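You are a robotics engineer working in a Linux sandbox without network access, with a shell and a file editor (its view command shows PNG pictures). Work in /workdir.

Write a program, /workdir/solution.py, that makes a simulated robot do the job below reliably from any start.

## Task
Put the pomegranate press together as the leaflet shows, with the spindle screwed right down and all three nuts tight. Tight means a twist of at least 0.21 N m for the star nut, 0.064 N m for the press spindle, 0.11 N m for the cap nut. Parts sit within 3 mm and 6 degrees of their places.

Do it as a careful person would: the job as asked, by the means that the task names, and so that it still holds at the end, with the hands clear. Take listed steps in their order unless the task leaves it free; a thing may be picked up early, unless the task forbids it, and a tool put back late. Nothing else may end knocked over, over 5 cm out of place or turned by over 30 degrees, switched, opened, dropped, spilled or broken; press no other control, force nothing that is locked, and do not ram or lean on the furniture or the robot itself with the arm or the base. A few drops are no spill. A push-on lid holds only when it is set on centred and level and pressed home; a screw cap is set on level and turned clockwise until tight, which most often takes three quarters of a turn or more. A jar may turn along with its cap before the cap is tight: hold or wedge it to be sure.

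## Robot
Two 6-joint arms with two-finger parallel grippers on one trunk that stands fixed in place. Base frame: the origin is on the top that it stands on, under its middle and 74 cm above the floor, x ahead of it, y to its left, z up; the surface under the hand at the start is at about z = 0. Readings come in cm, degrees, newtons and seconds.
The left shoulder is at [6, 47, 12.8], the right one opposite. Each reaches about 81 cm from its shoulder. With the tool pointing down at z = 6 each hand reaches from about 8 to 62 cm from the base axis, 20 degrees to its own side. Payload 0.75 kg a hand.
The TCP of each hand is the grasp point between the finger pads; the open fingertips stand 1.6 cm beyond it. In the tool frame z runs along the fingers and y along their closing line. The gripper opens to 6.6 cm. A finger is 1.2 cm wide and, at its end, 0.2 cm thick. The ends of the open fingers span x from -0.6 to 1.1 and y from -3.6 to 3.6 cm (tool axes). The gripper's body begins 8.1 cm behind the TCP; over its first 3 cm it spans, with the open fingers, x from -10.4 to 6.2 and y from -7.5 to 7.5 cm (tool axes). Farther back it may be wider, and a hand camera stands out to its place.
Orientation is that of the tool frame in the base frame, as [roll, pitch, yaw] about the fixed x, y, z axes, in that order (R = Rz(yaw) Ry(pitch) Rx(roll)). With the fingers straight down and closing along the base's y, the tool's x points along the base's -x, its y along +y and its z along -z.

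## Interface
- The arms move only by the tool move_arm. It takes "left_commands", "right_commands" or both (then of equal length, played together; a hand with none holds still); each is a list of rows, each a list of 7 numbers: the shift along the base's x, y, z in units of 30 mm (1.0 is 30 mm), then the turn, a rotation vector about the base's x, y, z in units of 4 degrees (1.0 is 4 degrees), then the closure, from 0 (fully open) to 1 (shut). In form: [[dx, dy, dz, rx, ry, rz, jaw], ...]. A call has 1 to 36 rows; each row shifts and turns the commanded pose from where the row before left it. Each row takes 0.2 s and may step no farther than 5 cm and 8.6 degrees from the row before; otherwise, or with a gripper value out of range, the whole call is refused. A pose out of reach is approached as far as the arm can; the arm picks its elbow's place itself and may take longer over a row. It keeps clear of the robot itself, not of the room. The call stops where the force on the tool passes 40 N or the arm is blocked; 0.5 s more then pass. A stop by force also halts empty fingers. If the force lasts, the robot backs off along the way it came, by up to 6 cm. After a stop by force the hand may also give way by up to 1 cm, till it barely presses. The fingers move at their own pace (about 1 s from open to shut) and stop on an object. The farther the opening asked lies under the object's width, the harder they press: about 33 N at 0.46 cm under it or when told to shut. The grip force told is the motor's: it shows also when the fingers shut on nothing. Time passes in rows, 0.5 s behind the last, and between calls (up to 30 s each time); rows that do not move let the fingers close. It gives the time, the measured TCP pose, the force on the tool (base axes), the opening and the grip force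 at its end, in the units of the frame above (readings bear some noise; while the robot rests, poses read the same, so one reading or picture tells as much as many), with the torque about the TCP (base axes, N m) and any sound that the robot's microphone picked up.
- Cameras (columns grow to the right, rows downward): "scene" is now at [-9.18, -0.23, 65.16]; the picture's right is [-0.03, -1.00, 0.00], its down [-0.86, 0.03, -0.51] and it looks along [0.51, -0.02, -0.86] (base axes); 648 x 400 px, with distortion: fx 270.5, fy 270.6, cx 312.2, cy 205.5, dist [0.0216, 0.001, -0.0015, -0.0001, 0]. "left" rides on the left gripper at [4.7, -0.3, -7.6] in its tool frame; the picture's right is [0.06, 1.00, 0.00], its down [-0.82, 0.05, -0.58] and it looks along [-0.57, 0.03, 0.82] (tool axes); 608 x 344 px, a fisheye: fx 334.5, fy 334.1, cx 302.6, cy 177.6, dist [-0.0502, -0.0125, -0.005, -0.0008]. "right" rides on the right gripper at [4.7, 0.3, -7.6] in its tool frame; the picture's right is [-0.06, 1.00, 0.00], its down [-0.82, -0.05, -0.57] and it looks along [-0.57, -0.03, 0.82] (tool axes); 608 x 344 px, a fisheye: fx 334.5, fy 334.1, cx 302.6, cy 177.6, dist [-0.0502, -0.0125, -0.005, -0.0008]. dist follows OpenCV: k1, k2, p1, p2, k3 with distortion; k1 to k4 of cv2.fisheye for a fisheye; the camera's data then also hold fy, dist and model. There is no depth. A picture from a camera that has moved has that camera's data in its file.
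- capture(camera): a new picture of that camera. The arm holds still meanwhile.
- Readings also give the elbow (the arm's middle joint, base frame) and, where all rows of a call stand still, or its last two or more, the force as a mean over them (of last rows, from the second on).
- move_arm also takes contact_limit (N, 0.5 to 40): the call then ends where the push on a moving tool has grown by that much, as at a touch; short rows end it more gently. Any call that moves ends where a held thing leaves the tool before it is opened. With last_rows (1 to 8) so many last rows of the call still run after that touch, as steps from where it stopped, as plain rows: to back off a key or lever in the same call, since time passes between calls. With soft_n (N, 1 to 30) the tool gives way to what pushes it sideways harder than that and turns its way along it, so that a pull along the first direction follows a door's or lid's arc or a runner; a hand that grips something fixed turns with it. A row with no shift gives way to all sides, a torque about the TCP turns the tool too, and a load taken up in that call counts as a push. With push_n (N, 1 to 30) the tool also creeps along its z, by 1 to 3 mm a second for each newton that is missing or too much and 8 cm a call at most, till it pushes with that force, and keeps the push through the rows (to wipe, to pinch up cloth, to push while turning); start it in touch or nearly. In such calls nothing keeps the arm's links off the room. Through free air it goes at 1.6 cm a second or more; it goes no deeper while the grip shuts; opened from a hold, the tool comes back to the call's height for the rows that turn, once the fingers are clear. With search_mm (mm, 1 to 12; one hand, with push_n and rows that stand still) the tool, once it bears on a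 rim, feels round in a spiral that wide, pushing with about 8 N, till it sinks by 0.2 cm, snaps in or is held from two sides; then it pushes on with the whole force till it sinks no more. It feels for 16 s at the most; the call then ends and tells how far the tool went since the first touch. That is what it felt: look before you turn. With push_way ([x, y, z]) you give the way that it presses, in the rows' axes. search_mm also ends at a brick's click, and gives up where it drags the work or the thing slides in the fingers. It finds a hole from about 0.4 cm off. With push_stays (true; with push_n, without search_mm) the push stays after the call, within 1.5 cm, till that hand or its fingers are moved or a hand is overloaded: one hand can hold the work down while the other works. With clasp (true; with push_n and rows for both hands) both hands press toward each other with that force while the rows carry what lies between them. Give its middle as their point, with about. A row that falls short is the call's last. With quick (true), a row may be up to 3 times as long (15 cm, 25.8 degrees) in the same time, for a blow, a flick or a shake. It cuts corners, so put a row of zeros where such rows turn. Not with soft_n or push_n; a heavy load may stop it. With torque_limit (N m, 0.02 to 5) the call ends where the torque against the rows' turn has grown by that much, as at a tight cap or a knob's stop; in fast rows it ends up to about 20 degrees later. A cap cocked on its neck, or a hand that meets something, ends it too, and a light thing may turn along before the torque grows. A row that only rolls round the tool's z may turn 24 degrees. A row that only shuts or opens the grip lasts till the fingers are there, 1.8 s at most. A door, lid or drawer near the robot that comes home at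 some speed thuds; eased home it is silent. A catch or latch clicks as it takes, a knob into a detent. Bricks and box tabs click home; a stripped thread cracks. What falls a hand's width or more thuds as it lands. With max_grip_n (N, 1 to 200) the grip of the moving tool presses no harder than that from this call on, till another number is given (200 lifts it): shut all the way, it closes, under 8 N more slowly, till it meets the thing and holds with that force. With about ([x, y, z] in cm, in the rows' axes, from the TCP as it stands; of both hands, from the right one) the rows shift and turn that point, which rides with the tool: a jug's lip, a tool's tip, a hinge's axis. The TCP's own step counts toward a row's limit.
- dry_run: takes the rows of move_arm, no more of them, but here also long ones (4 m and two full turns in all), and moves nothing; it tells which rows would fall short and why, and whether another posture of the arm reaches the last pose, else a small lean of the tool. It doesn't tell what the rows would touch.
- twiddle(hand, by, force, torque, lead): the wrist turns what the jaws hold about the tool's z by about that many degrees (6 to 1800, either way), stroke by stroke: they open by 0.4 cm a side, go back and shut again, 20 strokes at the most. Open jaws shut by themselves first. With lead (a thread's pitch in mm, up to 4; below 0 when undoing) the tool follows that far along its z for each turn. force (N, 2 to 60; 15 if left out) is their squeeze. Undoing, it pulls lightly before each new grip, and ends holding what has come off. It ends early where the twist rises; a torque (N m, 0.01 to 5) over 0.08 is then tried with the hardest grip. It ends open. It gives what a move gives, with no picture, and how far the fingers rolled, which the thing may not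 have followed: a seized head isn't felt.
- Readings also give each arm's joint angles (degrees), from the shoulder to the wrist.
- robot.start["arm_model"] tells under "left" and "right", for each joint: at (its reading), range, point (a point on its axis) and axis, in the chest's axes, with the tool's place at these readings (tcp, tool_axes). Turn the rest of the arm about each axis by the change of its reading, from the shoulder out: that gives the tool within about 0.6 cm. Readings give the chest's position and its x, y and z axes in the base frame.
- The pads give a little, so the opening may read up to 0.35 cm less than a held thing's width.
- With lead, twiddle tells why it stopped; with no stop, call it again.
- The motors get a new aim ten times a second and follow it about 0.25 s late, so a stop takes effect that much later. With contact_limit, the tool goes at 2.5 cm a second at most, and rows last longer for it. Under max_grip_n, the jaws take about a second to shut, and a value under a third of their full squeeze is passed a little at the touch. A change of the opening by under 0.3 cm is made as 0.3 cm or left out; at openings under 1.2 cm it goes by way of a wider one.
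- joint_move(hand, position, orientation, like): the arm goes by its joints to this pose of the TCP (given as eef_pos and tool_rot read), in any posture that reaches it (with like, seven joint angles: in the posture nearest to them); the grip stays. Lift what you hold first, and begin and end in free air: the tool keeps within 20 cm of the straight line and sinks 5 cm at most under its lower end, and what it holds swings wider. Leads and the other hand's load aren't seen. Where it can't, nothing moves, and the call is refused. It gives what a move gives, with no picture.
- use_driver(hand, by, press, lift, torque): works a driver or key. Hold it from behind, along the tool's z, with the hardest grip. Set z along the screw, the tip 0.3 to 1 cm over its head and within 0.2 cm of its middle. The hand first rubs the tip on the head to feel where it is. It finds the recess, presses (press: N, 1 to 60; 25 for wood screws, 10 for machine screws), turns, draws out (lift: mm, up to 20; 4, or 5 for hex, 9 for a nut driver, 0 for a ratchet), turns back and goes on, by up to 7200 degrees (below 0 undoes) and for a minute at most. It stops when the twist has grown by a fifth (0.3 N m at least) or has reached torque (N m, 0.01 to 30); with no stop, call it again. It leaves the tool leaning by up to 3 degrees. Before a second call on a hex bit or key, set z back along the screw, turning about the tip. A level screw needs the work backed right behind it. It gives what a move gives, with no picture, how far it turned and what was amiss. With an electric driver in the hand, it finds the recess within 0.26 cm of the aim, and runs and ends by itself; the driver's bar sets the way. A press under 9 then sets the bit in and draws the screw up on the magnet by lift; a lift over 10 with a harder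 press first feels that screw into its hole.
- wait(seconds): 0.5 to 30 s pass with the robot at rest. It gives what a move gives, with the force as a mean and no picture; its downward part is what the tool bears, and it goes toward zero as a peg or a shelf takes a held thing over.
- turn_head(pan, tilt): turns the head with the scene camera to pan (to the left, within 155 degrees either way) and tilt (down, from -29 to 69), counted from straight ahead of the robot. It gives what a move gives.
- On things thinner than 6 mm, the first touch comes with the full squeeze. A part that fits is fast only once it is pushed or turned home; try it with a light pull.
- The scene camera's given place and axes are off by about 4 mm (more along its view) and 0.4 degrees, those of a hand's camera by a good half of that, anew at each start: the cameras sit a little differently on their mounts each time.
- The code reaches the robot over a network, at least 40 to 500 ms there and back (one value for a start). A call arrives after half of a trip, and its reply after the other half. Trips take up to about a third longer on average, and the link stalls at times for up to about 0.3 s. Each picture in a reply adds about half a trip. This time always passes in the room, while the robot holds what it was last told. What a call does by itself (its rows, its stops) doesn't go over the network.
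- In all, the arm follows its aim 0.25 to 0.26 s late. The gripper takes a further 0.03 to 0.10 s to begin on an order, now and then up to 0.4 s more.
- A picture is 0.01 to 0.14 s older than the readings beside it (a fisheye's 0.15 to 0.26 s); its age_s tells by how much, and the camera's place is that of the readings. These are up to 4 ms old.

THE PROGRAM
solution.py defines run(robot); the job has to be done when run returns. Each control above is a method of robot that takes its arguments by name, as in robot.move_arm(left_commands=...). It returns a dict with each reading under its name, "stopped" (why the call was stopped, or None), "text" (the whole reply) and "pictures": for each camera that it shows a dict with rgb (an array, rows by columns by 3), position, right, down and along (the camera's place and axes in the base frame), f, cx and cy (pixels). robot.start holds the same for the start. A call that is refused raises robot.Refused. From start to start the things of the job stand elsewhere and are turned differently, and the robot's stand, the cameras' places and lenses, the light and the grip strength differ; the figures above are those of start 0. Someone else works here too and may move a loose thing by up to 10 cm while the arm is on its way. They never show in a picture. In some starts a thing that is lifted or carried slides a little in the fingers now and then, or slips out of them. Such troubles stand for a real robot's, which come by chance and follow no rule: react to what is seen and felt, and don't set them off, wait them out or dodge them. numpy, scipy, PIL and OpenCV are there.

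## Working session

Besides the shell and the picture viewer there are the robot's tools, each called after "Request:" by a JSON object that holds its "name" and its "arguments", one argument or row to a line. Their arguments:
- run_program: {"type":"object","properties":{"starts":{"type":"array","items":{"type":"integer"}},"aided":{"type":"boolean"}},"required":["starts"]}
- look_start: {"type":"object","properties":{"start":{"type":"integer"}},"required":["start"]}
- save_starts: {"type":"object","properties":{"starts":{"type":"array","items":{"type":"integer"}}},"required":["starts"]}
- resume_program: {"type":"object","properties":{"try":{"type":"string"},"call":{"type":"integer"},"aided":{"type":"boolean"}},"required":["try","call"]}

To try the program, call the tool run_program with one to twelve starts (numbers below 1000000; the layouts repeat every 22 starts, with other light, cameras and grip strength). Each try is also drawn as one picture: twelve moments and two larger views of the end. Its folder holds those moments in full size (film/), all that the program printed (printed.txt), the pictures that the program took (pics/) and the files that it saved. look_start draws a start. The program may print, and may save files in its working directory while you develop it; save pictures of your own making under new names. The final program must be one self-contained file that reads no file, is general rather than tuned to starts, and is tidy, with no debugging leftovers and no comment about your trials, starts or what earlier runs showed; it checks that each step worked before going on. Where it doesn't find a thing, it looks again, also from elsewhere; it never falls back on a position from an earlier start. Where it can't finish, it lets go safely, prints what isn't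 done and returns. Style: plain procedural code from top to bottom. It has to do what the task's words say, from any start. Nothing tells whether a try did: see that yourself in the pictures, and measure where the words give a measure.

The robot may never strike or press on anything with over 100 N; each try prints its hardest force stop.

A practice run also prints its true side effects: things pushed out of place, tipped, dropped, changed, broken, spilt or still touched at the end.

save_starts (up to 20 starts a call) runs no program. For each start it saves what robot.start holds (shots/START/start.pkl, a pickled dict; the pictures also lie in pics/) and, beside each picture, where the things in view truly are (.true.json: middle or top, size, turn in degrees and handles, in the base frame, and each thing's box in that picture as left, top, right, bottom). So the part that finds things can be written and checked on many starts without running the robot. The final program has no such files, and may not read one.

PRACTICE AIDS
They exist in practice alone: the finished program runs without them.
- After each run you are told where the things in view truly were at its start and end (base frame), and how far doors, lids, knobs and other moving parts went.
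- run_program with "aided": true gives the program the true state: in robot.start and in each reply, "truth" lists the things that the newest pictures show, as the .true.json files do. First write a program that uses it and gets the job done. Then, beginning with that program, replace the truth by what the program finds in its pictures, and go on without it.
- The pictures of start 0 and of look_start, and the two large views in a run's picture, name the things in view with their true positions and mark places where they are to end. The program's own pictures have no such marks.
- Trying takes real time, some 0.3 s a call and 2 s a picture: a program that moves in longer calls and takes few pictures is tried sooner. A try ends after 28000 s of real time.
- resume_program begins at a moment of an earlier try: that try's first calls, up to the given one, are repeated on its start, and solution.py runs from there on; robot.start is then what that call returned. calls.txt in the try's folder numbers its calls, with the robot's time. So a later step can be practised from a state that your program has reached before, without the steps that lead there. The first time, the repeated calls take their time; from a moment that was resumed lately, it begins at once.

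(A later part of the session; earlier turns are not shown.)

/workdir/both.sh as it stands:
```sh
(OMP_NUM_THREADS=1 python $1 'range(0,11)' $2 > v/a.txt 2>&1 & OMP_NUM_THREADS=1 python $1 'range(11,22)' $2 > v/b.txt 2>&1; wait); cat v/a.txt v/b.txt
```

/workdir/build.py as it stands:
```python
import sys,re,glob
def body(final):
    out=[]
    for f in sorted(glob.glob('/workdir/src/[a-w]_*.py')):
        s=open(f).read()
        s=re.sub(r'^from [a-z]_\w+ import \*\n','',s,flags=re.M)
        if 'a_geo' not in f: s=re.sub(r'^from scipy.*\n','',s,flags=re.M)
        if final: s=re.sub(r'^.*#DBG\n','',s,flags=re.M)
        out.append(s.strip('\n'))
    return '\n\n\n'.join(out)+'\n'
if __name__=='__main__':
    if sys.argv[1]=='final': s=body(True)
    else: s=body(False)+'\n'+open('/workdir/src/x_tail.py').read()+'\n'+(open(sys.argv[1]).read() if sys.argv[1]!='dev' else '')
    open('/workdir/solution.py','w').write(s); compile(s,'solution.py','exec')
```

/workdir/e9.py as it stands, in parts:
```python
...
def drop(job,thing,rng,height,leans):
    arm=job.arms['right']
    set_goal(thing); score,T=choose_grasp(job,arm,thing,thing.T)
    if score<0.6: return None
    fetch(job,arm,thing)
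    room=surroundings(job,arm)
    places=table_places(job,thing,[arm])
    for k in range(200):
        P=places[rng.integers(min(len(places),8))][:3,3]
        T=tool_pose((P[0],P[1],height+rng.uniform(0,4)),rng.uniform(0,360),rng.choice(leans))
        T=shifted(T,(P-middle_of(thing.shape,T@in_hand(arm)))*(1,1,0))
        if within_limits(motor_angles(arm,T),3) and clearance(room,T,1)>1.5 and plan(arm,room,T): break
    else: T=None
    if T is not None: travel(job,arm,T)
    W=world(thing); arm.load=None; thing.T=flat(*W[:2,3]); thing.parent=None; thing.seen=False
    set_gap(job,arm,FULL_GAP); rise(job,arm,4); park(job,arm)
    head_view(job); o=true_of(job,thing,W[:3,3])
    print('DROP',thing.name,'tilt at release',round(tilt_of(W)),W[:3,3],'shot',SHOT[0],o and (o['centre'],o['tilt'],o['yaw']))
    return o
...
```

```bash
cd /workdir && grep -h "^DROP" runs/031_start*/log.txt | awk '{print}' | sed 's/tilt at release//' | sort | cut -c1-120; for s in 145 146 147 148 149 150 151 152 153 154 155 156; do echo "-- $s"; sed -n '/== drop washer/,/^DROP/p' runs/031_start$s/log.txt | cut -c1-170 | head -14; done
```

```text
DROP bar  29 [24.82 -2.61 11.2 ] shot 72 None
DROP bar  40 [ 29.57 -40.03  12.38] shot 75 ([32.8, -40.4, 0.9], 180, -109.0)
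DROP bar  60 [ 14.95 -11.53  11.25] shot 62 None
DROP bar  60 [ 9.81 -6.79 11.07] shot 63 ([8.6, 5.0, 2.0], 7, -87.0)
DROP bar  65 [ 31.78 -48.36   9.58] shot 77 ([27.7, -52.9, 1.1], 1, -126.0)
DROP bar  74 [ 10.72 -10.22  10.4 ] shot 62 ([16.3, -8.3, 2.1], 12, 16.0)
DROP bar  74 [ 12.46 -12.85  11.78] shot 73 ([9.4, -7.3, 3.3], 22, -64.0)
DROP bar  74 [ 16.91 -11.18  12.36] shot 61 ([19.9, -2.9, 0.9], 0, 92.0)
DROP bar  74 [ 33.72 -23.26  12.19] shot 66 ([37.2, -14.9, 2.3], 0, 69.0)
DROP bar  74 [ 38.85 -36.84  11.19] shot 79 ([42.8, -31.4, 0.9], 0, -128.0)
DROP bar  75 [ 10.66 -12.83  11.56] shot 63 ([8.6, -2.6, 0.9], 0, 98.0)
DROP basket  1 [11.23 12.66  1.55] shot 50 None
DROP basket  60 [ 19.37 -10.73   7.85] shot 56 ([15.7, -8.7, 2.8], 0, -86.0)
DROP basket  60 [ 30.18 -28.22   9.81] shot 49 ([34.9, -31.7, 3.1], 90, -4.0)
DROP basket  65 [ 40.28 -37.33  11.15] shot 52 ([37.9, -45.0, 3.1], 90, 142.0)
DROP basket  66 [11.12 -5.11  9.83] shot 58 ([14.1, -3.7, 2.8], 0, 105.0)
DROP basket  74 [  9.46 -18.46   9.56] shot 42 ([6.4, -22.0, 3.1], 90, -63.0)
DROP basket  74 [ 12.64 -17.51   9.91] shot 46 ([15.8, -22.3, 2.8], 0, -172.0)
DROP basket  74 [ 35.01 -32.74  11.36] shot 50 None
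DROP basket  75 [ 36.58 -23.38  11.5 ] shot 59 ([44.8, -14.3, 3.1], 90, 110.0)
DROP basket  75 [ 40.03 -30.15  11.4 ] shot 49 ([34.3, -29.2, 2.8], 0, 54.0)
DROP basket  84 [ 21.6  -19.96  12.56] shot 54 ([22.9, -24.8, 2.8], 0, 33.0)
DROP basket  84 [10.5  -1.91 12.99] shot 58 ([16.1, -1.7, 2.8], 0, 134.0)
DROP cap  60 [ 34.54 -25.42  10.79] shot 28 None
DROP cap  64 [ 38.65 -29.52   9.33] shot 30 None
DROP cap  65 [ 39.51 -26.94   8.81] shot 29 ([34.0, -30.4, 0.9], 0, 156.0)
DROP cap  65 [ 40.3  -34.73  10.68] shot 30 ([35.9, -30.5, 1.0], 142, -103.0)
DROP cap  74 [ 34.4  -25.93  10.06] shot 24 ([36.8, -31.3, 1.1], 87, 14.0)
DROP cap  75 [  9.36 -10.46  10.85] shot 28 None
DROP cap  75 [ 10.41 -11.67   9.9 ] shot 24 None
DROP cap  84 [ 18.22 -14.79   9.59] shot 17 ([15.0, -19.6, 1.1], 87, 171.0)
DROP catcher  59 [ 37.86 -42.95  10.9 ] shot 45 ([38.7, -43.6, 1.0], 0, -19.0)
DROP catcher  60 [ 15.27 -10.92  11.47] shot 46 None
DROP catcher  61 [ 19.79 -12.27   9.  ] shot 42 ([18.8, -12.8, 1.9], 56, -69.0)
DROP catcher  65 [  9.18 -15.44  12.6 ] shot 42 ([9.4, -16.8, 1.0], 0, 30.0)
DROP catcher  65 [ 31.69 -36.42  10.36] shot 35 ([30.9, -35.6, 1.0], 0, 126.0)
DROP catcher  75 [ 19.4  -27.52  11.28] shot 46 ([20.3, -28.5, 1.0], 0, 16.0)
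DROP catcher  75 [ 37.36 -31.94   9.19] shot 42 None
DROP catcher  84 [ 35.81 -26.08  10.52] shot 38 ([36.7, -21.3, 1.0], 0, 50.0)
DROP catcher  85 [ 15.67 -17.4   12.29] shot 39 ([21.4, -15.3, 2.4], 0, -53.0)
DROP catcher  95 [ 21.34 -16.12  10.9 ] shot 44 ([23.0, -19.2, 1.0], 0, 74.0)
DROP cup  106 [ 31.21 -12.72  10.07] shot 43 ([38.2, -11.5, 2.0], 0, -51.0)
DROP cup  60 [  8.34 -10.47   9.36] shot 31 ([6.6, -10.0, 2.0], 0, 149.0)
DROP cup  60 [ 11.12 -13.73   8.62] shot 39 ([13.5, -13.5, 2.1], 3, 158.0)
DROP cup  65 [ 20.43 -15.41  11.2 ] shot 28 ([20.1, -14.3, 2.0], 0, 23.0)
DROP cup  74 [  9.71 -15.81  10.64] shot 35 ([18.9, -20.9, 2.0], 180, 29.0)
DROP cup  74 [ 25.45 -27.15   9.43] shot 32 ([32.0, -35.2, 2.0], 180, 177.0)
DROP cup  75 [ 25.51 -16.53  11.02] shot 37 ([27.6, -20.9, 2.8], 155, -52.0)
DROP cup  75 [ 28.21 -22.92  11.54] shot 38 ([17.0, -19.1, 2.0], 180, 61.0)
DROP cup  75 [ 36.59 -32.59   8.69] shot 38 None
DROP cup  85 [ 17.68 -11.25  11.81] shot 35 ([7.4, -15.6, 2.0], 180, 174.0)
DROP cup  85 [ 26.68 -23.3   11.36] shot 39 ([20.5, -20.7, 3.0], 145, -59.0)
DROP cup  85 [ 32.93 -29.47   9.81] shot 32 ([31.4, -36.0, 2.0], 180, 90.0)
DROP disc  60 [  9.68 -13.13  11.13] shot 53 ([2.6, -15.6, 0.6], 180, 73.0)
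DROP disc  60 [ 10.27 -16.56  11.07] shot 58 None
DROP disc  75 [ 21.62 -10.48  10.3 ] shot 72 ([17.4, -9.7, 0.6], 0, -95.0)
DROP grip  59 [ 41.17 -34.29   9.84] shot 70 ([39.4, -29.7, 0.6], 0, 24.0)
DROP grip  59 [11.36 -4.15  9.7 ] shot 56 ([8.5, 1.0, 0.6], 0, 107.0)
DROP grip  65 [11.76 -5.64 10.16] shot 68 ([14.9, -3.4, 0.6], 0, 81.0)
DROP grip  68 [17.11  1.75  8.72] shot 56 ([14.7, 3.8, 0.6], 0, -102.0)
DROP grip  75 [ 35.64 -29.58  12.31] shot 66 ([37.3, -26.5, 0.6], 0, -22.0)
DROP grip  77 [ 12.05 -19.    12.06] shot 65 ([12.5, -16.6, 0.6], 0, -55.0)
DROP grip  93 [ 41.5  -47.08  11.98] shot 63 ([41.4, -50.6, 0.6], 0, 59.0)
DROP plunger  104 [ 37.   -33.53  14.13] shot 46 None
DROP plunger  38 [ 28.76 -23.77   8.  ] shot 52 ([22.1, -20.0, 1.8], 110, -110.0)
DROP plunger  60 [ 28.53 -14.95   8.47] shot 51 ([32.4, -15.3, 2.9], 0, 145.0)
DROP plunger  65 [22.12 -2.1  10.68] shot 49 ([22.6, -1.9, 2.9], 0, -177.0)
DROP plunger  75 [ 16.44 -11.5    9.86] shot 45 ([19.5, -9.2, 2.9], 0, -116.0)
DROP plunger  75 [ 41.95 -48.61  10.78] shot 51 ([36.3, -44.0, 1.8], 110, -135.0)
DROP plunger  84 [17.79 -7.44 12.5 ] shot 42 ([25.5, -5.1, 1.8], 110, -175.0)
DROP star 1  59 [ 19.55 -12.65  11.46] shot 24 ([23.0, -18.3, 0.9], 180, 29.0)
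DROP star 1  59 [ 28.71 -15.56  11.37] shot 36 ([35.7, -20.3, 0.9], 180, 55.0)
DROP star 1  64 [ 12.34 -11.48  11.35] shot 32 ([7.9, -7.6, 0.9], 180, -176.0)
DROP star 1  65 [ 38.12 -30.96  10.09] shot 28 ([35.2, -25.2, 1.0], 176, -153.0)
DROP star 1  65 [ 39.18 -30.88  11.51] shot 34 None
DROP star 1  75 [ 16.79 -12.71  11.81] shot 31 ([16.9, -11.2, 0.9], 0, 104.0)
DROP star 1  75 [ 21.29 -19.22  10.82] shot 32 ([27.7, -21.6, 0.9], 0, 79.0)
DROP star 1  75 [ 34.86 -25.63   8.65] shot 25 ([35.5, -25.0, 0.9], 0, -158.0)
DROP star 1  75 [10.93 -9.78  9.78] shot 25 ([12.2, -7.2, 0.9], 0, 5.0)
DROP star 1  85 [ 30.23 -22.54  11.66] shot 21 ([30.1, -22.1, 1.2], 42, -153.0)
DROP star 1  85 [ 41.18 -47.2   12.09] shot 28 ([42.5, -43.9, 0.9], 180, -135.0)
DROP star 2  50 [ 43.71 -33.17  10.6 ] shot 65 ([55.4, -36.5, 0.9], 0, -100.0)
DROP star 2  60 [ 34.76 -28.91  11.31] shot 49 ([39.6, -31.1, 1.7], 180, 135.0)
DROP star 2  64 [ 39.2  -35.3    9.45] shot 56 ([39.9, -35.4, 0.9], 0, -131.0)
DROP star 2  65 [ 37.79 -34.95  11.22] shot 59 ([42.6, -36.9, 1.7], 180, -117.0)
DROP star 2  74 [ 17.2  -12.41  12.14] shot 54 ([7.9, -7.6, 0.9], 180, -176.0)
DROP star 2  75 [ 34.78 -27.34  11.7 ] shot 61 ([36.6, -28.9, 0.9], 0, 77.0)
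DROP star 2  75 [ 41.55 -26.31  10.54] shot 63 ([42.5, -24.6, 1.2], 42, 174.0)
DROP star 2  85 [ 38.57 -32.22   9.46] shot 54 None
DROP washer 1  0 [ 10.04 -10.43   4.64] shot 16 ([9.8, -10.2, 0.1], 0, 18.0)
DROP washer 1  0 [ 14.54 -13.47   6.13] shot 18 ([15.2, -13.9, 0.1], 0, 20.0)
DROP washer 1  1 [ 12.95 -11.97   5.38] shot 16 ([13.7, -12.3, 0.1], 0, -41.0)
DROP washer 1  1 [ 14.33 -10.54   5.8 ] shot 16 ([15.2, -10.8, 0.1], 0, 169.0)
DROP washer 1  1 [ 26.32 -18.04   2.98] shot 20 ([25.3, -16.8, 0.1], 0, -13.0)
DROP washer 1  1 [ 32.43 -26.94   3.46] shot 16 ([32.2, -26.4, 0.1], 0, 175.0)
DROP washer 1  1 [ 38.49 -31.42   5.48] shot 18 ([38.9, -31.9, 0.1], 0, 170.0)
DROP washer 1  10 [ 33.91 -24.07   5.63] shot 19 ([33.9, -24.2, 0.1], 0, 11.0)
DROP washer 1  11 [ 38.75 -31.32   4.24] shot 16 ([38.6, -30.9, 0.1], 0, 99.0)
DROP washer 1  20 [ 11.41 -11.97   5.16] shot 16 ([10.4, -11.7, 0.1], 0, -74.0)
DROP washer 1  20 [ 41.29 -39.09   5.1 ] shot 15 ([41.7, -39.2, 0.1], 0, -110.0)
-- 145
== drop washer 1 call 59 shot 16 t=162.1
  survey {'disc': 0.77, 'catcher': 1.0, 'cup': 0.54, 'star 1': 0.66, 'washer 1': 0.33, 'star 2': 0.49, 'cap': 0.5, 'basket': 0.51, 'grip': 0.56, 'plunger': 0.65} ['washer
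  survey {'disc': 0.77, 'catcher': 1.0, 'cup': 0.55, 'washer 1': 0.33, 'star 1': 0.65, 'star 2': 0.5, 'cap': 0.51, 'basket': 0.51, 'grip': 0.56, 'plunger': 0.65} ['washer
  sweep ['washer 1'] {'washer 1': 0.29}
  survey {'disc': 0.77, 'catcher': 1.0, 'cup': 0.55, 'star 1': 0.65, 'washer 1': 0.34, 'star 2': 0.49, 'cap': 0.5, 'basket': 0.5, 'grip': 0.56, 'plunger': 0.65} []
  grasp 2.34
  look 0.43 0.77 [ 0.07 -0.05  0.  ] 0
  look 0.43 0.71 [ 0.05 -0.02  0.01] 0
  look 0.32 0.75 [-0.01  0.01 -0.01] 0
  at grasp [-0.01  0.13 -0.11] [ 0.05  0.09  0.11  0.8  -0.16  0.19]
  gap 1.5 33.1
   held 0.38 26 [-0.    0.   -0.02 -0.01 -0.01  0.27]
WASHER {'name': 'washer', 'centre': [15.0, -11.1, 1.3], 'size': [1.6, 1.6, 0.2], 'yaw': 169.0, 'tilt': 1, 'foot_top_z': [1.2, 1.4]} [ 14.22 -11.04   1.16] 0.4374084058717
  grasp 3.0
-- 146
== drop washer 1 call 63 shot 18 t=158.6
  survey {'disc': 0.85, 'washer 1': 0.23, 'cup': 0.39, 'catcher': 0.95, 'basket': 0.27, 'star 2': 0.4, 'cap': 0.47, 'star 1': 0.6, 'grip': 0.63, 'plunger': 0.65} ['washer
  survey {'disc': 0.85, 'washer 1': 0.23, 'cup': 0.39, 'catcher': 0.95, 'basket': 0.41, 'star 2': 0.41, 'cap': 0.46, 'star 1': 0.61, 'grip': 0.63, 'plunger': 0.66} ['wash
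  sweep ['washer 1'] {'washer 1': 0.24}
  survey {'disc': 0.85, 'washer 1': 0.22, 'cup': 0.38, 'catcher': 0.95, 'basket': 0.4, 'star 2': 0.41, 'cap': 0.46, 'star 1': 0.61, 'grip': 0.63, 'plunger': 0.65} []
  grasp 2.46
  look 0.37 0.74 [0.05 0.09 0.04] 0
  look 0.36 0.72 [0.01 0.03 0.01] 0
  look 0.3 0.72 [ 0.03  0.02 -0.03] 0
  at grasp [-0.04  0.09  0.  ] [ 0.01  0.06  0.02  0.32 -0.06  0.04]
  gap 1.39 33.0
   held 0.34 26 [-0.03 -0.01 -0.11 -0.03  0.03 -2.3 ]
WASHER {'name': 'washer', 'centre': [39.0, -32.1, 1.4], 'size': [1.6, 1.6, 0.2], 'yaw': 156.0, 'tilt': 0, 'foot_top_z': [1.3, 1.4]} [ 38.66 -31.59   1.19] 0.4466417208905
  grasp 2.99
-- 147
== drop washer 1 call 58 shot 16 t=166.7
  survey {'disc': 0.78, 'cup': 0.53, 'catcher': 0.89, 'washer 1': 0.32, 'star 2': 0.66, 'star 1': 0.64, 'grip': 0.47, 'basket': 0.5, 'plunger': 0.55, 'cap': 0.56} []
  grasp -9.0
  handover right -9.0 (1.6, array([ 14.5, -12. ]))
Trouble the washer 1 can't be taken
  ? call 60 shot 17 t 168.3 est [ 11.21 -12.21  -0.  ] [([10.4, -11.7, 0.0], 0), ([41.4, -45.0, 1.6], 0)]
  grasp 2.64
  look 0.47 0.75 [-0.09 -0.13  0.03] -6
  look 0.5 0.9 [ 0.03 -0.03 -0.02] 0
  look 0.44 0.85 [-0.01  0.01  0.  ] 0
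  at grasp [0.07 0.   0.  ] [-0.04  0.04 -0.    0.06  0.01 -0.22]
  gap 3.0 18.1
  !! 73 move_arm None ['heard: thud']
DROP star 1 tilt at release 85 [ 30.23 -22.54  11.66] shot 21 ([30.1, -22.1, 1.2], 42, -153.0)
-- 148
== drop washer 1 call 61 shot 19 t=147.9
  survey {'catcher': 0.44, 'disc': 0.66, 'washer 1': 0.28, 'star 1': 0.65, 'star 2': 0.5, 'basket': 0.49, 'cap': 0.5, 'grip': 0.54, 'plunger': 0.66, 'cup': 0.68} []
  grasp -9.0
  handover right -9.0 (1.6, array([ 31., -21.]))
Trouble the washer 1 can't be taken
  ? call 63 shot 20 t 149.2 est [ 34.12 -24.48   0.  ] [([33.9, -24.2, 0.0], 0), ([49.0, -37.9, 1.6], 0)]
  grasp 2.7
  look 0.42 0.91 [-0.28  0.79  0.02] 0
  look 0.29 0.99 [-0.05 -0.04  0.07] 0
  look 0.24 0.98 [-0.03  0.01  0.06] 0
  at grasp [-0.02 -0.02 -0.08] [ 0.03 -0.03 -0.01  0.01  0.06 -0.12]
  gap 2.05 31.9
  !! 77 move_arm None ['heard: thud']
DROP cap tilt at release 75 [ 10.41 -11.67   9.9 ] shot 24 None
-- 149
== drop washer 1 call 54 shot 15 t=138.1
  survey {'disc': 0.5, 'catcher': 0.62, 'washer 1': 0.24, 'star 2': 0.57, 'star 1': 0.54, 'cup': 0.53, 'basket': 0.53, 'plunger': 0.59, 'cap': 0.6, 'grip': 0.65} ['washer
  survey {'disc': 0.5, 'catcher': 0.61, 'washer 1': 0.22, 'star 2': 0.57, 'star 1': 0.54, 'basket': 0.52, 'cup': 0.55, 'cap': 0.59, 'plunger': 0.6, 'grip': 0.65} ['washer
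  sweep ['washer 1'] {'washer 1': 0.3}
  survey {'disc': 0.5, 'catcher': 0.63, 'washer 1': 0.23, 'star 2': 0.56, 'star 1': 0.55, 'basket': 0.52, 'cup': 0.53, 'cap': 0.59, 'plunger': 0.61, 'grip': 0.66} []
  grasp 2.47
  look 0.42 0.73 [ 0.09 -0.01  0.02] 0
  look 0.35 0.75 [-0.    0.05  0.02] 0
  look 0.29 0.74 [ 0.03 -0.02 -0.02] 0
  at grasp [ 0.03 -0.1  -0.05] [-0.07 -0.07  0.06  0.07  0.39 -0.19]
  gap 1.46 25.3
   held 0.35 26 [ 0.   -0.   -0.04 -0.01  0.02 -0.05]
WASHER {'name': 'washer', 'centre': [41.3, -39.3, 1.2], 'size': [1.6, 1.6, 0.2], 'yaw': -110.0, 'tilt': 1, 'foot_top_z': [1.1, 1.3]} [ 40.91 -39.32   1.13] 0.625542074295
  grasp 1.59
-- 150
== drop washer 1 call 56 shot 16 t=154.5
  survey {'cup': 0.63, 'disc': 0.68, 'catcher': 0.96, 'washer 1': 0.29, 'star 2': 0.39, 'basket': 0.48, 'cap': 0.53, 'grip': 0.58, 'star 1': 0.59, 'plunger': 0.69} ['wash
  survey {'cup': 0.62, 'disc': 0.68, 'catcher': 0.96, 'washer 1': 0.32, 'star 2': 0.41, 'basket': 0.48, 'cap': 0.54, 'grip': 0.58, 'star 1': 0.62, 'plunger': 0.69} ['wash
  sweep ['washer 1'] {'washer 1': 0.29}
  survey {'cup': 0.63, 'disc': 0.68, 'catcher': 0.96, 'washer 1': 0.32, 'star 2': 0.4, 'basket': 0.48, 'cap': 0.55, 'grip': 0.58, 'star 1': 0.6, 'plunger': 0.66} []
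  grasp -9.0
  handover right -9.0 (1.6, array([ 38.5, -31.5]))
Trouble the washer 1 can't be taken
  ? call 65 shot 20 t 180.5 est [ 38.36 -31.47   0.01] [([38.6, -30.9, 0.0], 0), ([46.5, -44.9, 1.6], 0)]
  grasp 2.98
  look 0.46 0.88 [-0.55  0.47  0.03] 0
  look 0.44 0.93 [0.   0.06 0.04] 0
  look 0.38 0.95 [ 0.01 -0.   -0.01] 0
  at grasp [ 0.02 -0.12  0.1 ] [-0.1  -0.07 -0.12  0.08  0.14  0.06]
-- 151
== drop washer 1 call 59 shot 18 t=159.9
  survey {'washer 1': 0.38, 'disc': 0.78, 'cup': 0.38, 'catcher': 0.91, 'star 1': 0.6, 'star 2': 0.4, 'basket': 0.5, 'cap': 0.53, 'plunger': 0.7, 'grip': 0.71} []
  grasp 2.45
  look 0.36 0.82 [-0.26 -0.06 -0.02] 0
  look 0.32 0.76 [0.07 0.   0.06] 0
  look 0.32 0.74 [-0.02  0.02  0.04] 0
  at grasp [-0.01  0.15 -0.1 ] [-0.1  -0.12  0.03  0.02 -0.14 -0.11]
  gap 1.42 21.1
   held 0.32 26 [-0.02 -0.01 -0.04 -0.    0.   -0.23]
WASHER {'name': 'washer', 'centre': [15.4, -13.6, 1.5], 'size': [1.6, 1.6, 0.2], 'yaw': 22.0, 'tilt': 0, 'foot_top_z': [1.4, 1.6]} [ 14.78 -12.96   1.46] 0.30469544411833
   held 0.36 26 [ 0.   -0.   -0.02 -0.01  0.   -0.13]
  grasp 2.63
  look 0.39 0.93 [0.4  0.25 0.06] 0
  look 0.36 0.97 [-0.04  0.01  0.07] 0
-- 152
== drop washer 1 call 63 shot 20 t=155.8
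  survey {'disc': 0.75, 'catcher': 0.69, 'washer 1': 0.31, 'star 1': 0.61, 'cap': 0.4, 'star 2': 0.58, 'basket': 0.54, 'cup': 0.63, 'grip': 0.68, 'plunger': 0.7} []
  grasp 2.44
  look 0.39 0.78 [-0.35  0.43  0.01] 0
  look 0.35 0.76 [-0.02 -0.03  0.03] 0
  look 0.36 0.75 [ 0.01 -0.03 -0.03] 0
  at grasp [0.22 0.1  0.21] [ 0.25 -0.01 -0.19  0.02  0.47 -0.17]
  gap 1.39 33.0
   held 0.4 26 [-0.1  -0.01 -0.13 -0.03  0.02 -0.18]
WASHER {'name': 'washer', 'centre': [25.1, -16.8, 1.4], 'size': [1.6, 1.6, 0.2], 'yaw': -4.0, 'tilt': 0, 'foot_top_z': [1.3, 1.5]} [ 25.82 -18.03   1.18] 0.47299986847560
   held 0.4 26 [-0.   -0.    0.   -0.01 -0.   -0.01]
  grasp 2.7
  look 0.4 0.88 [-1.49  0.77  0.  ] 0
  look 0.43 0.98 [0.06 0.01 0.04] 0
-- 153
== drop washer 1 call 55 shot 16 t=153.7
  survey {'star 1': 0.53, 'star 2': 0.52, 'disc': 0.58, 'catcher': 0.48, 'washer 1': 0.39, 'basket': 0.54, 'plunger': 0.54, 'cup': 0.58, 'cap': 0.6, 'grip': 0.7} []
  grasp 2.47
  look 0.36 0.77 [ 0.22 -0.32  0.  ] 0
  look 0.42 0.68 [ 0.08 -0.02 -0.04] 0
  look 0.34 0.74 [ 0.04 -0.01 -0.05] 0
  at grasp [-0.05  0.08 -0.01] [ 0.04  0.04  0.08  0.14 -0.05  0.01]
  gap 1.47 20.8
   held 0.33 26 [ 0.03 -0.    0.03 -0.01 -0.01  0.1 ]
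WASHER {'name': 'washer', 'centre': [9.7, -10.3, 1.5], 'size': [1.6, 1.6, 0.2], 'yaw': 18.0, 'tilt': 0, 'foot_top_z': [1.5, 1.6]} [ 10.12 -10.54   1.4 ] 0.119502156753270
  grasp 2.32
  !! 77 move_arm None ['heard: thud']
  look 0.52 0.9 [0.22 0.1  0.08] -19
  look 0.46 0.89 [ 0.02 -0.05  0.1 ] 0
-- 154
== drop washer 1 call 56 shot 16 t=144.8
  survey {'disc': 0.91, 'cup': 0.6, 'catcher': 1.03, 'washer 1': 0.32, 'star 1': 0.73, 'star 2': 0.49, 'basket': 0.55, 'plunger': 0.58, 'cap': 0.6, 'grip': 0.62} []
  grasp 2.46
  look 0.45 0.84 [-0.13 -0.01 -0.05] 0
  look 0.4 0.79 [-0.01  0.01 -0.04] 0
  look 0.38 0.77 [ 0.01 -0.01  0.04] 0
  at grasp [-0.27  0.12  0.01] [-0.28  0.11 -0.03  0.15 -0.   -0.01]
  gap 1.41 26.2
   held 0.37 26 [ 0.04 -0.01  0.04  0.01 -0.02 -0.63]
WASHER {'name': 'washer', 'centre': [32.5, -26.4, 1.3], 'size': [1.6, 1.6, 0.2], 'yaw': 160.0, 'tilt': 1, 'foot_top_z': [1.2, 1.4]} [ 33.02 -26.95   1.23] 0.0952769042086
  !! 74 move_arm stopped in row 21 (right hand): the held thing left the tool; the commanded pose is now the measured one ['heard: thud, thud']
Trouble the washer 1 slipped out of the fingers
  grasp 2.55
  look 0.38 0.63 [-0.09  0.02  0.07] 4
-- 155
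-- 156
== drop washer 1 call 60 shot 16 t=172.5
  survey {'disc': 0.81, 'cup': 0.48, 'washer 1': 0.26, 'star 2': 0.63, 'catcher': 0.49, 'star 1': 0.42, 'basket': 0.46, 'plunger': 0.53, 'cap': 0.54, 'grip': 0.62} ['wash
  survey {'catcher': 0.49, 'disc': 0.81, 'cup': 0.48, 'star 2': 0.63, 'washer 1': 0.26, 'star 1': 0.42, 'basket': 0.46, 'plunger': 0.53, 'cap': 0.53, 'grip': 0.61} ['wash
  sweep ['washer 1'] {'washer 1': 0.27}
  survey {'catcher': 0.49, 'disc': 0.81, 'cup': 0.47, 'star 2': 0.64, 'washer 1': 0.26, 'star 1': 0.43, 'basket': 0.46, 'plunger': 0.53, 'cap': 0.53, 'grip': 0.61} []
  grasp 2.46
  look 0.53 0.84 [ 0.03 -0.19 -0.05] 0
  look 0.43 0.79 [ 0.07  0.01 -0.04] 0
  look 0.44 0.74 [-0.   -0.02  0.02] 0
  at grasp [0.16 0.11 0.05] [ 0.08  0.21 -0.04 -0.23  0.09  0.26]
  gap 1.39 32.8
   held 0.44 26 [-0.06 -0.01 -0.04 -0.01 -0.01 -0.72]
WASHER {'name': 'washer', 'centre': [13.7, -11.9, 1.3], 'size': [1.6, 1.6, 0.2], 'yaw': -55.0, 'tilt': 1, 'foot_top_z': [1.2, 1.4]} [ 12.84 -11.84   1.02] 0.7470728791977
   held 0.42 26 [ 0.   -0.    0.01 -0.   -0.   -0.03]
```

```bash
cd /workdir && cat rp.py; cat src/d_fit.py
```

```text
import sys,pickle,glob
exec(open('/workdir/build.py').read().split("if __name__")[0])
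exec(body(False)); exec(open('/workdir/src/x_tail.py').read())
def rdir(n): return glob.glob(f'/workdir/runs/{n:03d}_*' if isinstance(n,int) else f'/workdir/runs/{n[0]:03d}_start{n[1]}')[0]
def load(n): return pickle.load(open(rdir(n)+'/data.pkl','rb'))
def state(n,name): return thaw(open(rdir(n)+f'/state_{name}.pkl','rb').read())
def shot(n,i):
    "job (as it was when the picture was taken), view and record of a recorded picture"
    s=pickle.load(open(rdir(n)+f'/shots/{i:03d}.pkl','rb')); p=s['pic']; p['rgb']=cv2.imdecode(p['rgb'],1); job=thaw(s['job'])
    job.robot=Record(capture=lambda camera:{'pictures':{camera:p}},truth=s['truth'],known=truth_things(s['truth']))
    v=make_view(p,frame(shifted(camera_pose(p),job.head_shift))) if s['cam']=='scene' else hand_view(job,job.arms[s['cam']])
    return job,v,s
from mt import mont
def over(view,bodies,solids=(),sc=1.5,crop=False,tag=''):
    im=cv2.resize((255*(view.rgb[:,:,::-1]/255.)**.75).astype(np.uint8),None,fx=sc,fy=sc,interpolation=cv2.INTER_CUBIC); P=[]
    for b in bodies:
        e=visible_edges(view,b,list(bodies)+list(solids))
        if not len(e.index): continue
        find_edges(e,2); w=edge_errors(e,1.0)[2]; P.append((e.pixels+.5)*sc-.5)
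        for p,ww in zip(P[-1],w): cv2.circle(im,tuple(np.round(p*16).astype(int)),16,(0,255,0) if ww>.15 else (255,0,255),-1,cv2.LINE_AA,4)
    if crop and P:
        P=np.vstack(P); a=np.maximum(P.min(0)-25,0).astype(int); b=(P.max(0)+25).astype(int); im=im[a[1]:b[1],a[0]:b[0]]
    im=im[::-1,::-1].copy() if view.lens.fisheye else im
    cv2.putText(im,str(tag),(4,16),0,.6,(0,255,255),1); return im
def dimfit(sights,P,Sg,reaches=(4,3,2,2,1.5)):
    "bodies with .make(P) are rebuilt; frames with sigma are free"
    keys=list(Sg); P0=dict(P); free=[]
    for view,bodies,_ in sights:
        for f in chain(view.camera)+[g for b in bodies for g in chain(b)]:
            if f.sigma.any() and not any(f is g for g in free): free.append(f)
    allb={id(b):b for _,bs,os_ in sights for b in bs+os_ if hasattr(b,'make')}
    sigma=np.r_[np.maximum(np.concatenate([f.sigma for f in free]),1e-5),[Sg[k] for k in keys]]
    for reach in reaches:
      for tol in reach*np.array([.6,.4]):
        made={}
        for b in allb.values():
            if b.make not in made: made[b.make]=[b.make(P)]+[b.make({**P,k:P[k]+.01}) for k in keys]
            b.shape=made[b.make][0]
        H=np.diag(sigma**-2.); pull=H@np.r_[np.concatenate([as_six(inv(f.prior)@f.T) for f in free]),[P[k]-P0[k] for k in keys]]
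        for view,bodies,others in sights:
            for b in bodies:
                e=visible_edges(view,b,bodies+others)
                if not len(e.index): continue
                find_edges(e,reach); placed,err,w,g=edge_errors(e,tol); J=edge_jacobian(e,placed,g,free); K=np.zeros((len(err),len(keys)))
                if hasattr(b,'make'):
                    T=world(b); eye=apply(inv(T),world(view.camera)[:3,3])
                    for j,sh in enumerate(made[b.make][1:]): K[:,j]=(((edges_seen_from(sh,eye)[0][e.index]-e.points)@T[:3,:3].T)*g).sum(1)/.01
                J=np.c_[J,K]; W=J.T*w/tol**2; H+=W@J; pull+=W@err
        st=np.linalg.solve(H,-pull)
        for i,f in enumerate(free): f.T=f.T@from_six(st[6*i:6*i+6])
        for j,k in enumerate(keys): P[k]+=st[6*len(free)+j]
    sd=np.sqrt(np.diag(np.linalg.inv(H)))[6*len(free):]
    print({k:f'{P[k]:.3f}~{s:.3f}' for k,s in zip(keys,sd)})
search=_search
from b_solid import *
# ---------------------------------------------------------------- fitting shapes to pictures

GAMMA = 2.2
FOCUS_RANGE = 5.5


def frame(T, sigma=(0, 0, 0, 0, 0, 0), parent=None, shape=None):
    """A rigid frame on its parent. A fit may move it by about sigma (cm and degrees, in its own axes)."""
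    return Record(T=T.copy(), prior=T.copy(), sigma=np.array(sigma, float), parent=parent, shape=shape,
                  covariance=None)


def world(f):
    return f.T if f.parent is None else world(f.parent) @ f.T


def chain(f):
    return [] if f is None else [f] + chain(f.parent)


def make_view(picture, camera):
    """A picture prepared for edge search, taken from the frame camera."""
    rgb = picture["rgb"].astype(np.float32)
    light = cv2.GaussianBlur((rgb + 6) ** GAMMA, (0, 0), 0.7)
    return Record(lens=lens_of(picture), rgb=rgb, light=light, camera=camera, mask=None, focus=None)


def pixels_of(view, points):
    return project(view.lens, apply(inv(world(view.camera)), points))


def unhidden(view, points, solids, slack=0.07):
    eye = world(view.camera)[:3, 3]
    rays = points - eye
    free = np.ones(len(points), bool)
    limit = 1 - slack / norm(rays)
    for solid in solids:
        back = inv(world(solid))
        free &= first_hit(solid.shape, apply(back, eye), rays @ back[:3, :3].T) > limit
    return free


def visible_edges(view, body, solids):
    """The edges of a body that this view shows: own points, pixels and normals in the picture.

    Where the view has a focus, edges count the less the farther they are from it."""
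    T = world(body)
    points, tangents = edges_seen_from(body.shape, apply(inv(T), world(view.camera)[:3, 3]))
    placed = apply(T, points)
    pixels = pixels_of(view, placed)
    along = pixels_of(view, placed + 0.01 * tangents @ T[:3, :3].T) - pixels
    scale = view.lens.f[0] / norm(placed - world(view.camera)[:3, 3])
    keep = in_picture(view.lens, pixels) & (norm(along) > 0.0015 * scale)
    if view.mask is not None:
        keep &= sample(view.mask, pixels) < 0.05
    if view.focus is not None:
        keep &= (np.arange(len(points)) * 0.618 % 1) * norm(placed - view.focus) ** 2 < FOCUS_RANGE ** 2
    index = np.flatnonzero(keep)
    index = index[unhidden(view, placed[index], solids)]
    return Record(view=view, body=body, index=index, points=points[index], pixels=pixels[index],
                  normals=unit(along[index])[:, ::-1] * (1, -1))


def edge_profiles(edges, reach):
    """Strength of the change in colour across each edge, at half-pixel steps along its normal."""
    steps = np.arange(-reach - 1, reach + 1.01, 0.5)
    n = edges.normals[:, None, None]
    grid = (edges.pixels[:, None, None] + n * steps[:, None, None]
            + n[..., ::-1] * (1, -1) * np.array([-1.2, 0, 1.2])[:, None])
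    light = sample(edges.view.light, grid).mean(2)
    level = cv2.GaussianBlur(light, (41, 1), 7)[:, 1:-2] if reach > 4 else light.mean(1, keepdims=True)
    strength = norm((light[:, 3:] - light[:, :-3]) * level ** (0.5 / GAMMA - 1)) * 3.3 / GAMMA
    if edges.view.mask is not None:
        strength *= sample(edges.view.mask, grid[:, 1:-2, 1]) < 0.3
    return steps[:-3] + 0.75, strength


def find_edges(edges, reach):
    """Keeps the three best places along each normal where the picture has an edge."""
    steps, s = edge_profiles(edges, reach)
    left, mid, right = s[:, :-2], s[:, 1:-1], s[:, 2:]
    peaks = np.where((mid > left) & (mid >= right), mid, 0)
    order = np.argsort(-peaks * np.exp(-0.5 * (steps[1:-1] / reach) ** 2), axis=1)[:, :3]
    offset = steps[1:-1] + 0.25 * (right - left) / np.maximum(2 * mid - left - right, 1e-3)
    edges.offsets = np.take_along_axis(offset, order, 1)
    strength = np.take_along_axis(peaks, order, 1)
    edges.trust = np.clip((strength - 1.5) / (strength + 7.0), 0, 1)


def edge_errors(edges, tolerance):
    """Distance of each model edge from the picture's edges (pixels), its weight and its gradient."""
    placed = apply(world(edges.body), edges.points)
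    probes = pixels_of(edges.view, placed + 0.01 * np.r_[np.zeros((1, 3)), np.eye(3)][:, None])
    across = ((probes - edges.pixels) * edges.normals).sum(-1)
    errors = across[0][:, None] - edges.offsets
    weights = edges.trust / (1 + (errors / tolerance) ** 2) ** 2
    best = weights.argmax(1)[:, None]
    return (placed, np.take_along_axis(errors, best, 1)[:, 0], np.take_along_axis(weights, best, 1)[:, 0],
            (across[1:] - across[0]).T / 0.01)


def edge_jacobian(edges, placed, gradient, free):
    J = np.zeros((len(placed), 6 * len(free)))
    for k, f in enumerate(free):
        sign = any(f is g for g in chain(edges.body)) - any(f is g for g in chain(edges.view.camera))
        if sign:
            T = world(f)
            J[:, 6 * k:6 * k + 3] = sign * gradient @ T[:3, :3]
            J[:, 6 * k + 3:6 * k + 6] = sign * np.radians(np.cross(placed - T[:3, 3], gradient) @ T[:3, :3])
    return J


def fit(sights, reaches=(8, 4, 2.5, 2)):
    """Moves the free frames until the bodies' edges lie on the pictures' edges.

    sights is a list of (view, bodies to match, other solids that may hide them).
    """
    free = []
    for view, bodies, _ in sights:
        for f in chain(view.camera) + [g for body in bodies for g in chain(body)]:
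            if f.sigma.any() and not any(f is g for g in free):
                free.append(f)
    sigma = np.maximum(np.concatenate([f.sigma for f in free]), 1e-5)
    for reach in reaches:
        found = [visible_edges(view, body, bodies + others) for view, bodies, others in sights for body in bodies]
        found = [edges for edges in found if len(edges.index)]
        for edges in found:
            find_edges(edges, reach)
        for tolerance in reach * np.array([0.7, 0.5, 0.4]):
            H = np.diag(sigma ** -2.0)
            pull = H @ np.concatenate([as_six(inv(f.prior) @ f.T) for f in free])
            for edges in found:
                placed, errors, weights, gradient = edge_errors(edges, tolerance)
                J = edge_jacobian(edges, placed, gradient, free)
                weighted = J.T * weights / tolerance ** 2
                H += weighted @ J
                pull += weighted @ errors
            for f, step in zip(free, np.linalg.solve(H, -pull).reshape(-1, 6)):
                f.T = f.T @ from_six(step)
    covariance = np.linalg.inv(H)
    for k, f in enumerate(free):
        f.covariance = covariance[6 * k:6 * k + 6, 6 * k:6 * k + 6]


def agreement(view, bodies, solids):
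    """How well the bodies' visible edges lie on edges of the picture, from 0 to 1."""
    weights = [np.zeros(3)]
    for body in bodies:
        edges = visible_edges(view, body, bodies + solids)
        if len(edges.index):
            find_edges(edges, 2)
            weights.append(edge_errors(edges, 1.5)[2])
    return float(np.concatenate(weights).mean())
```

```bash
cd /workdir && sh both.sh ghost.py 2>&1 | cut -c1-150 | tail -26; python build.py dev
```

```text
0 20 1399 ['pan -9 l1.58(0.2 ', 'plunger -9 l2.0(1.6 ', 'spindle -9 r2.09(1.1 ', 'grip -9 r1.52(5.6 ']
1 14 1343 ['pan -0.58 l1.74(0.2 ', 'disc -9 l2.41(5.4 ', 'washer 1 0.27 r-9None ']
2 12 1258 ['grip -9 r1.43(5.6 ']
3 11 1236 ['plunger -9 l2.0(1.6 ']
4 12 1232 ['pan -9 l1.64(0.2 ']
5 24 1320 ['pan -0.6 l1.65(0.2 ', 'spindle 0.09 r2.04(1.1 ', 'grip -9 r1.74(5.6 ']
6 12 1274 ['pan -9 l1.68(0.2 ']
7 12 1309 ['disc -9 l2.41(5.4 ', 'DRAG', 'grip -9 r1.4(5.6 ']
8 14 1360 ['disc -9 l2.41(5.4 ', 'basket -9 l3.0(0.2 ', 'plunger -9 l2.0(1.6 ']
9 12 1222 ['spindle -9 r2.23(1.1 ']
10 13 1318 ['pan -9 l1.69(0.2 ', 'disc -9 l2.41(5.4 ']
11 15 1285 ['pan -9 l1.69(0.2 ', 'grip -9 r1.43(5.6 ']
12 17 1367 ['pan -9 l1.7(0.2 ', 'DRAG', 'spindle -9 r2.1(1.1 ', 'grip -9 r1.43(5.6 ']
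13 20 1474 ['pan -9 l1.72(0.2 ', 'disc -9 l2.41(5.4 ', 'plunger -9 l2.0(1.6 ', 'DRAG', 'spindle -9 r2.15(2.6 ']
14 23 1341 ['pan -0.79 l1.69(0.2 ', 'spindle 0.14 r2.29(1.1 ', 'grip -9 r1.63(5.6 ']
15 18 1445 ['pan -9 l1.66(0.2 ', 'disc -9 l2.41(5.4 ', 'plunger -9 l2.0(1.6 ', 'DRAG', 'cap -9 r1.43(2.2 ']
16 27 1442 ['pan -9 l1.7(0.2 ', 'disc -9 l2.41(5.4 ', 'plunger -9 l2.0(1.6 ', 'DRAG', 'spindle -9 r0.36(1.1 ']
17 14 1320 ['pan -0.58 l1.69(0.2 ', 'disc -9 l2.41(5.4 ']
18 14 1377 ['pan -9 l1.69(0.2 ', 'disc -9 l2.41(5.4 ', 'DRAG', 'grip -9 r1.42(5.6 ']
19 13 1324 ['pan -9 l1.68(0.2 ', 'disc -9 l2.41(5.4 ']
20 19 1419 ['pan -9 l1.67(0.2 ', 'disc -9 l2.41(5.4 ', 'DRAG', 'spindle -9 r2.17(2.6 ']
21 13 1289 ['disc -9 l2.41(5.4 ', 'cap -9 r1.12(2.2 ']
```

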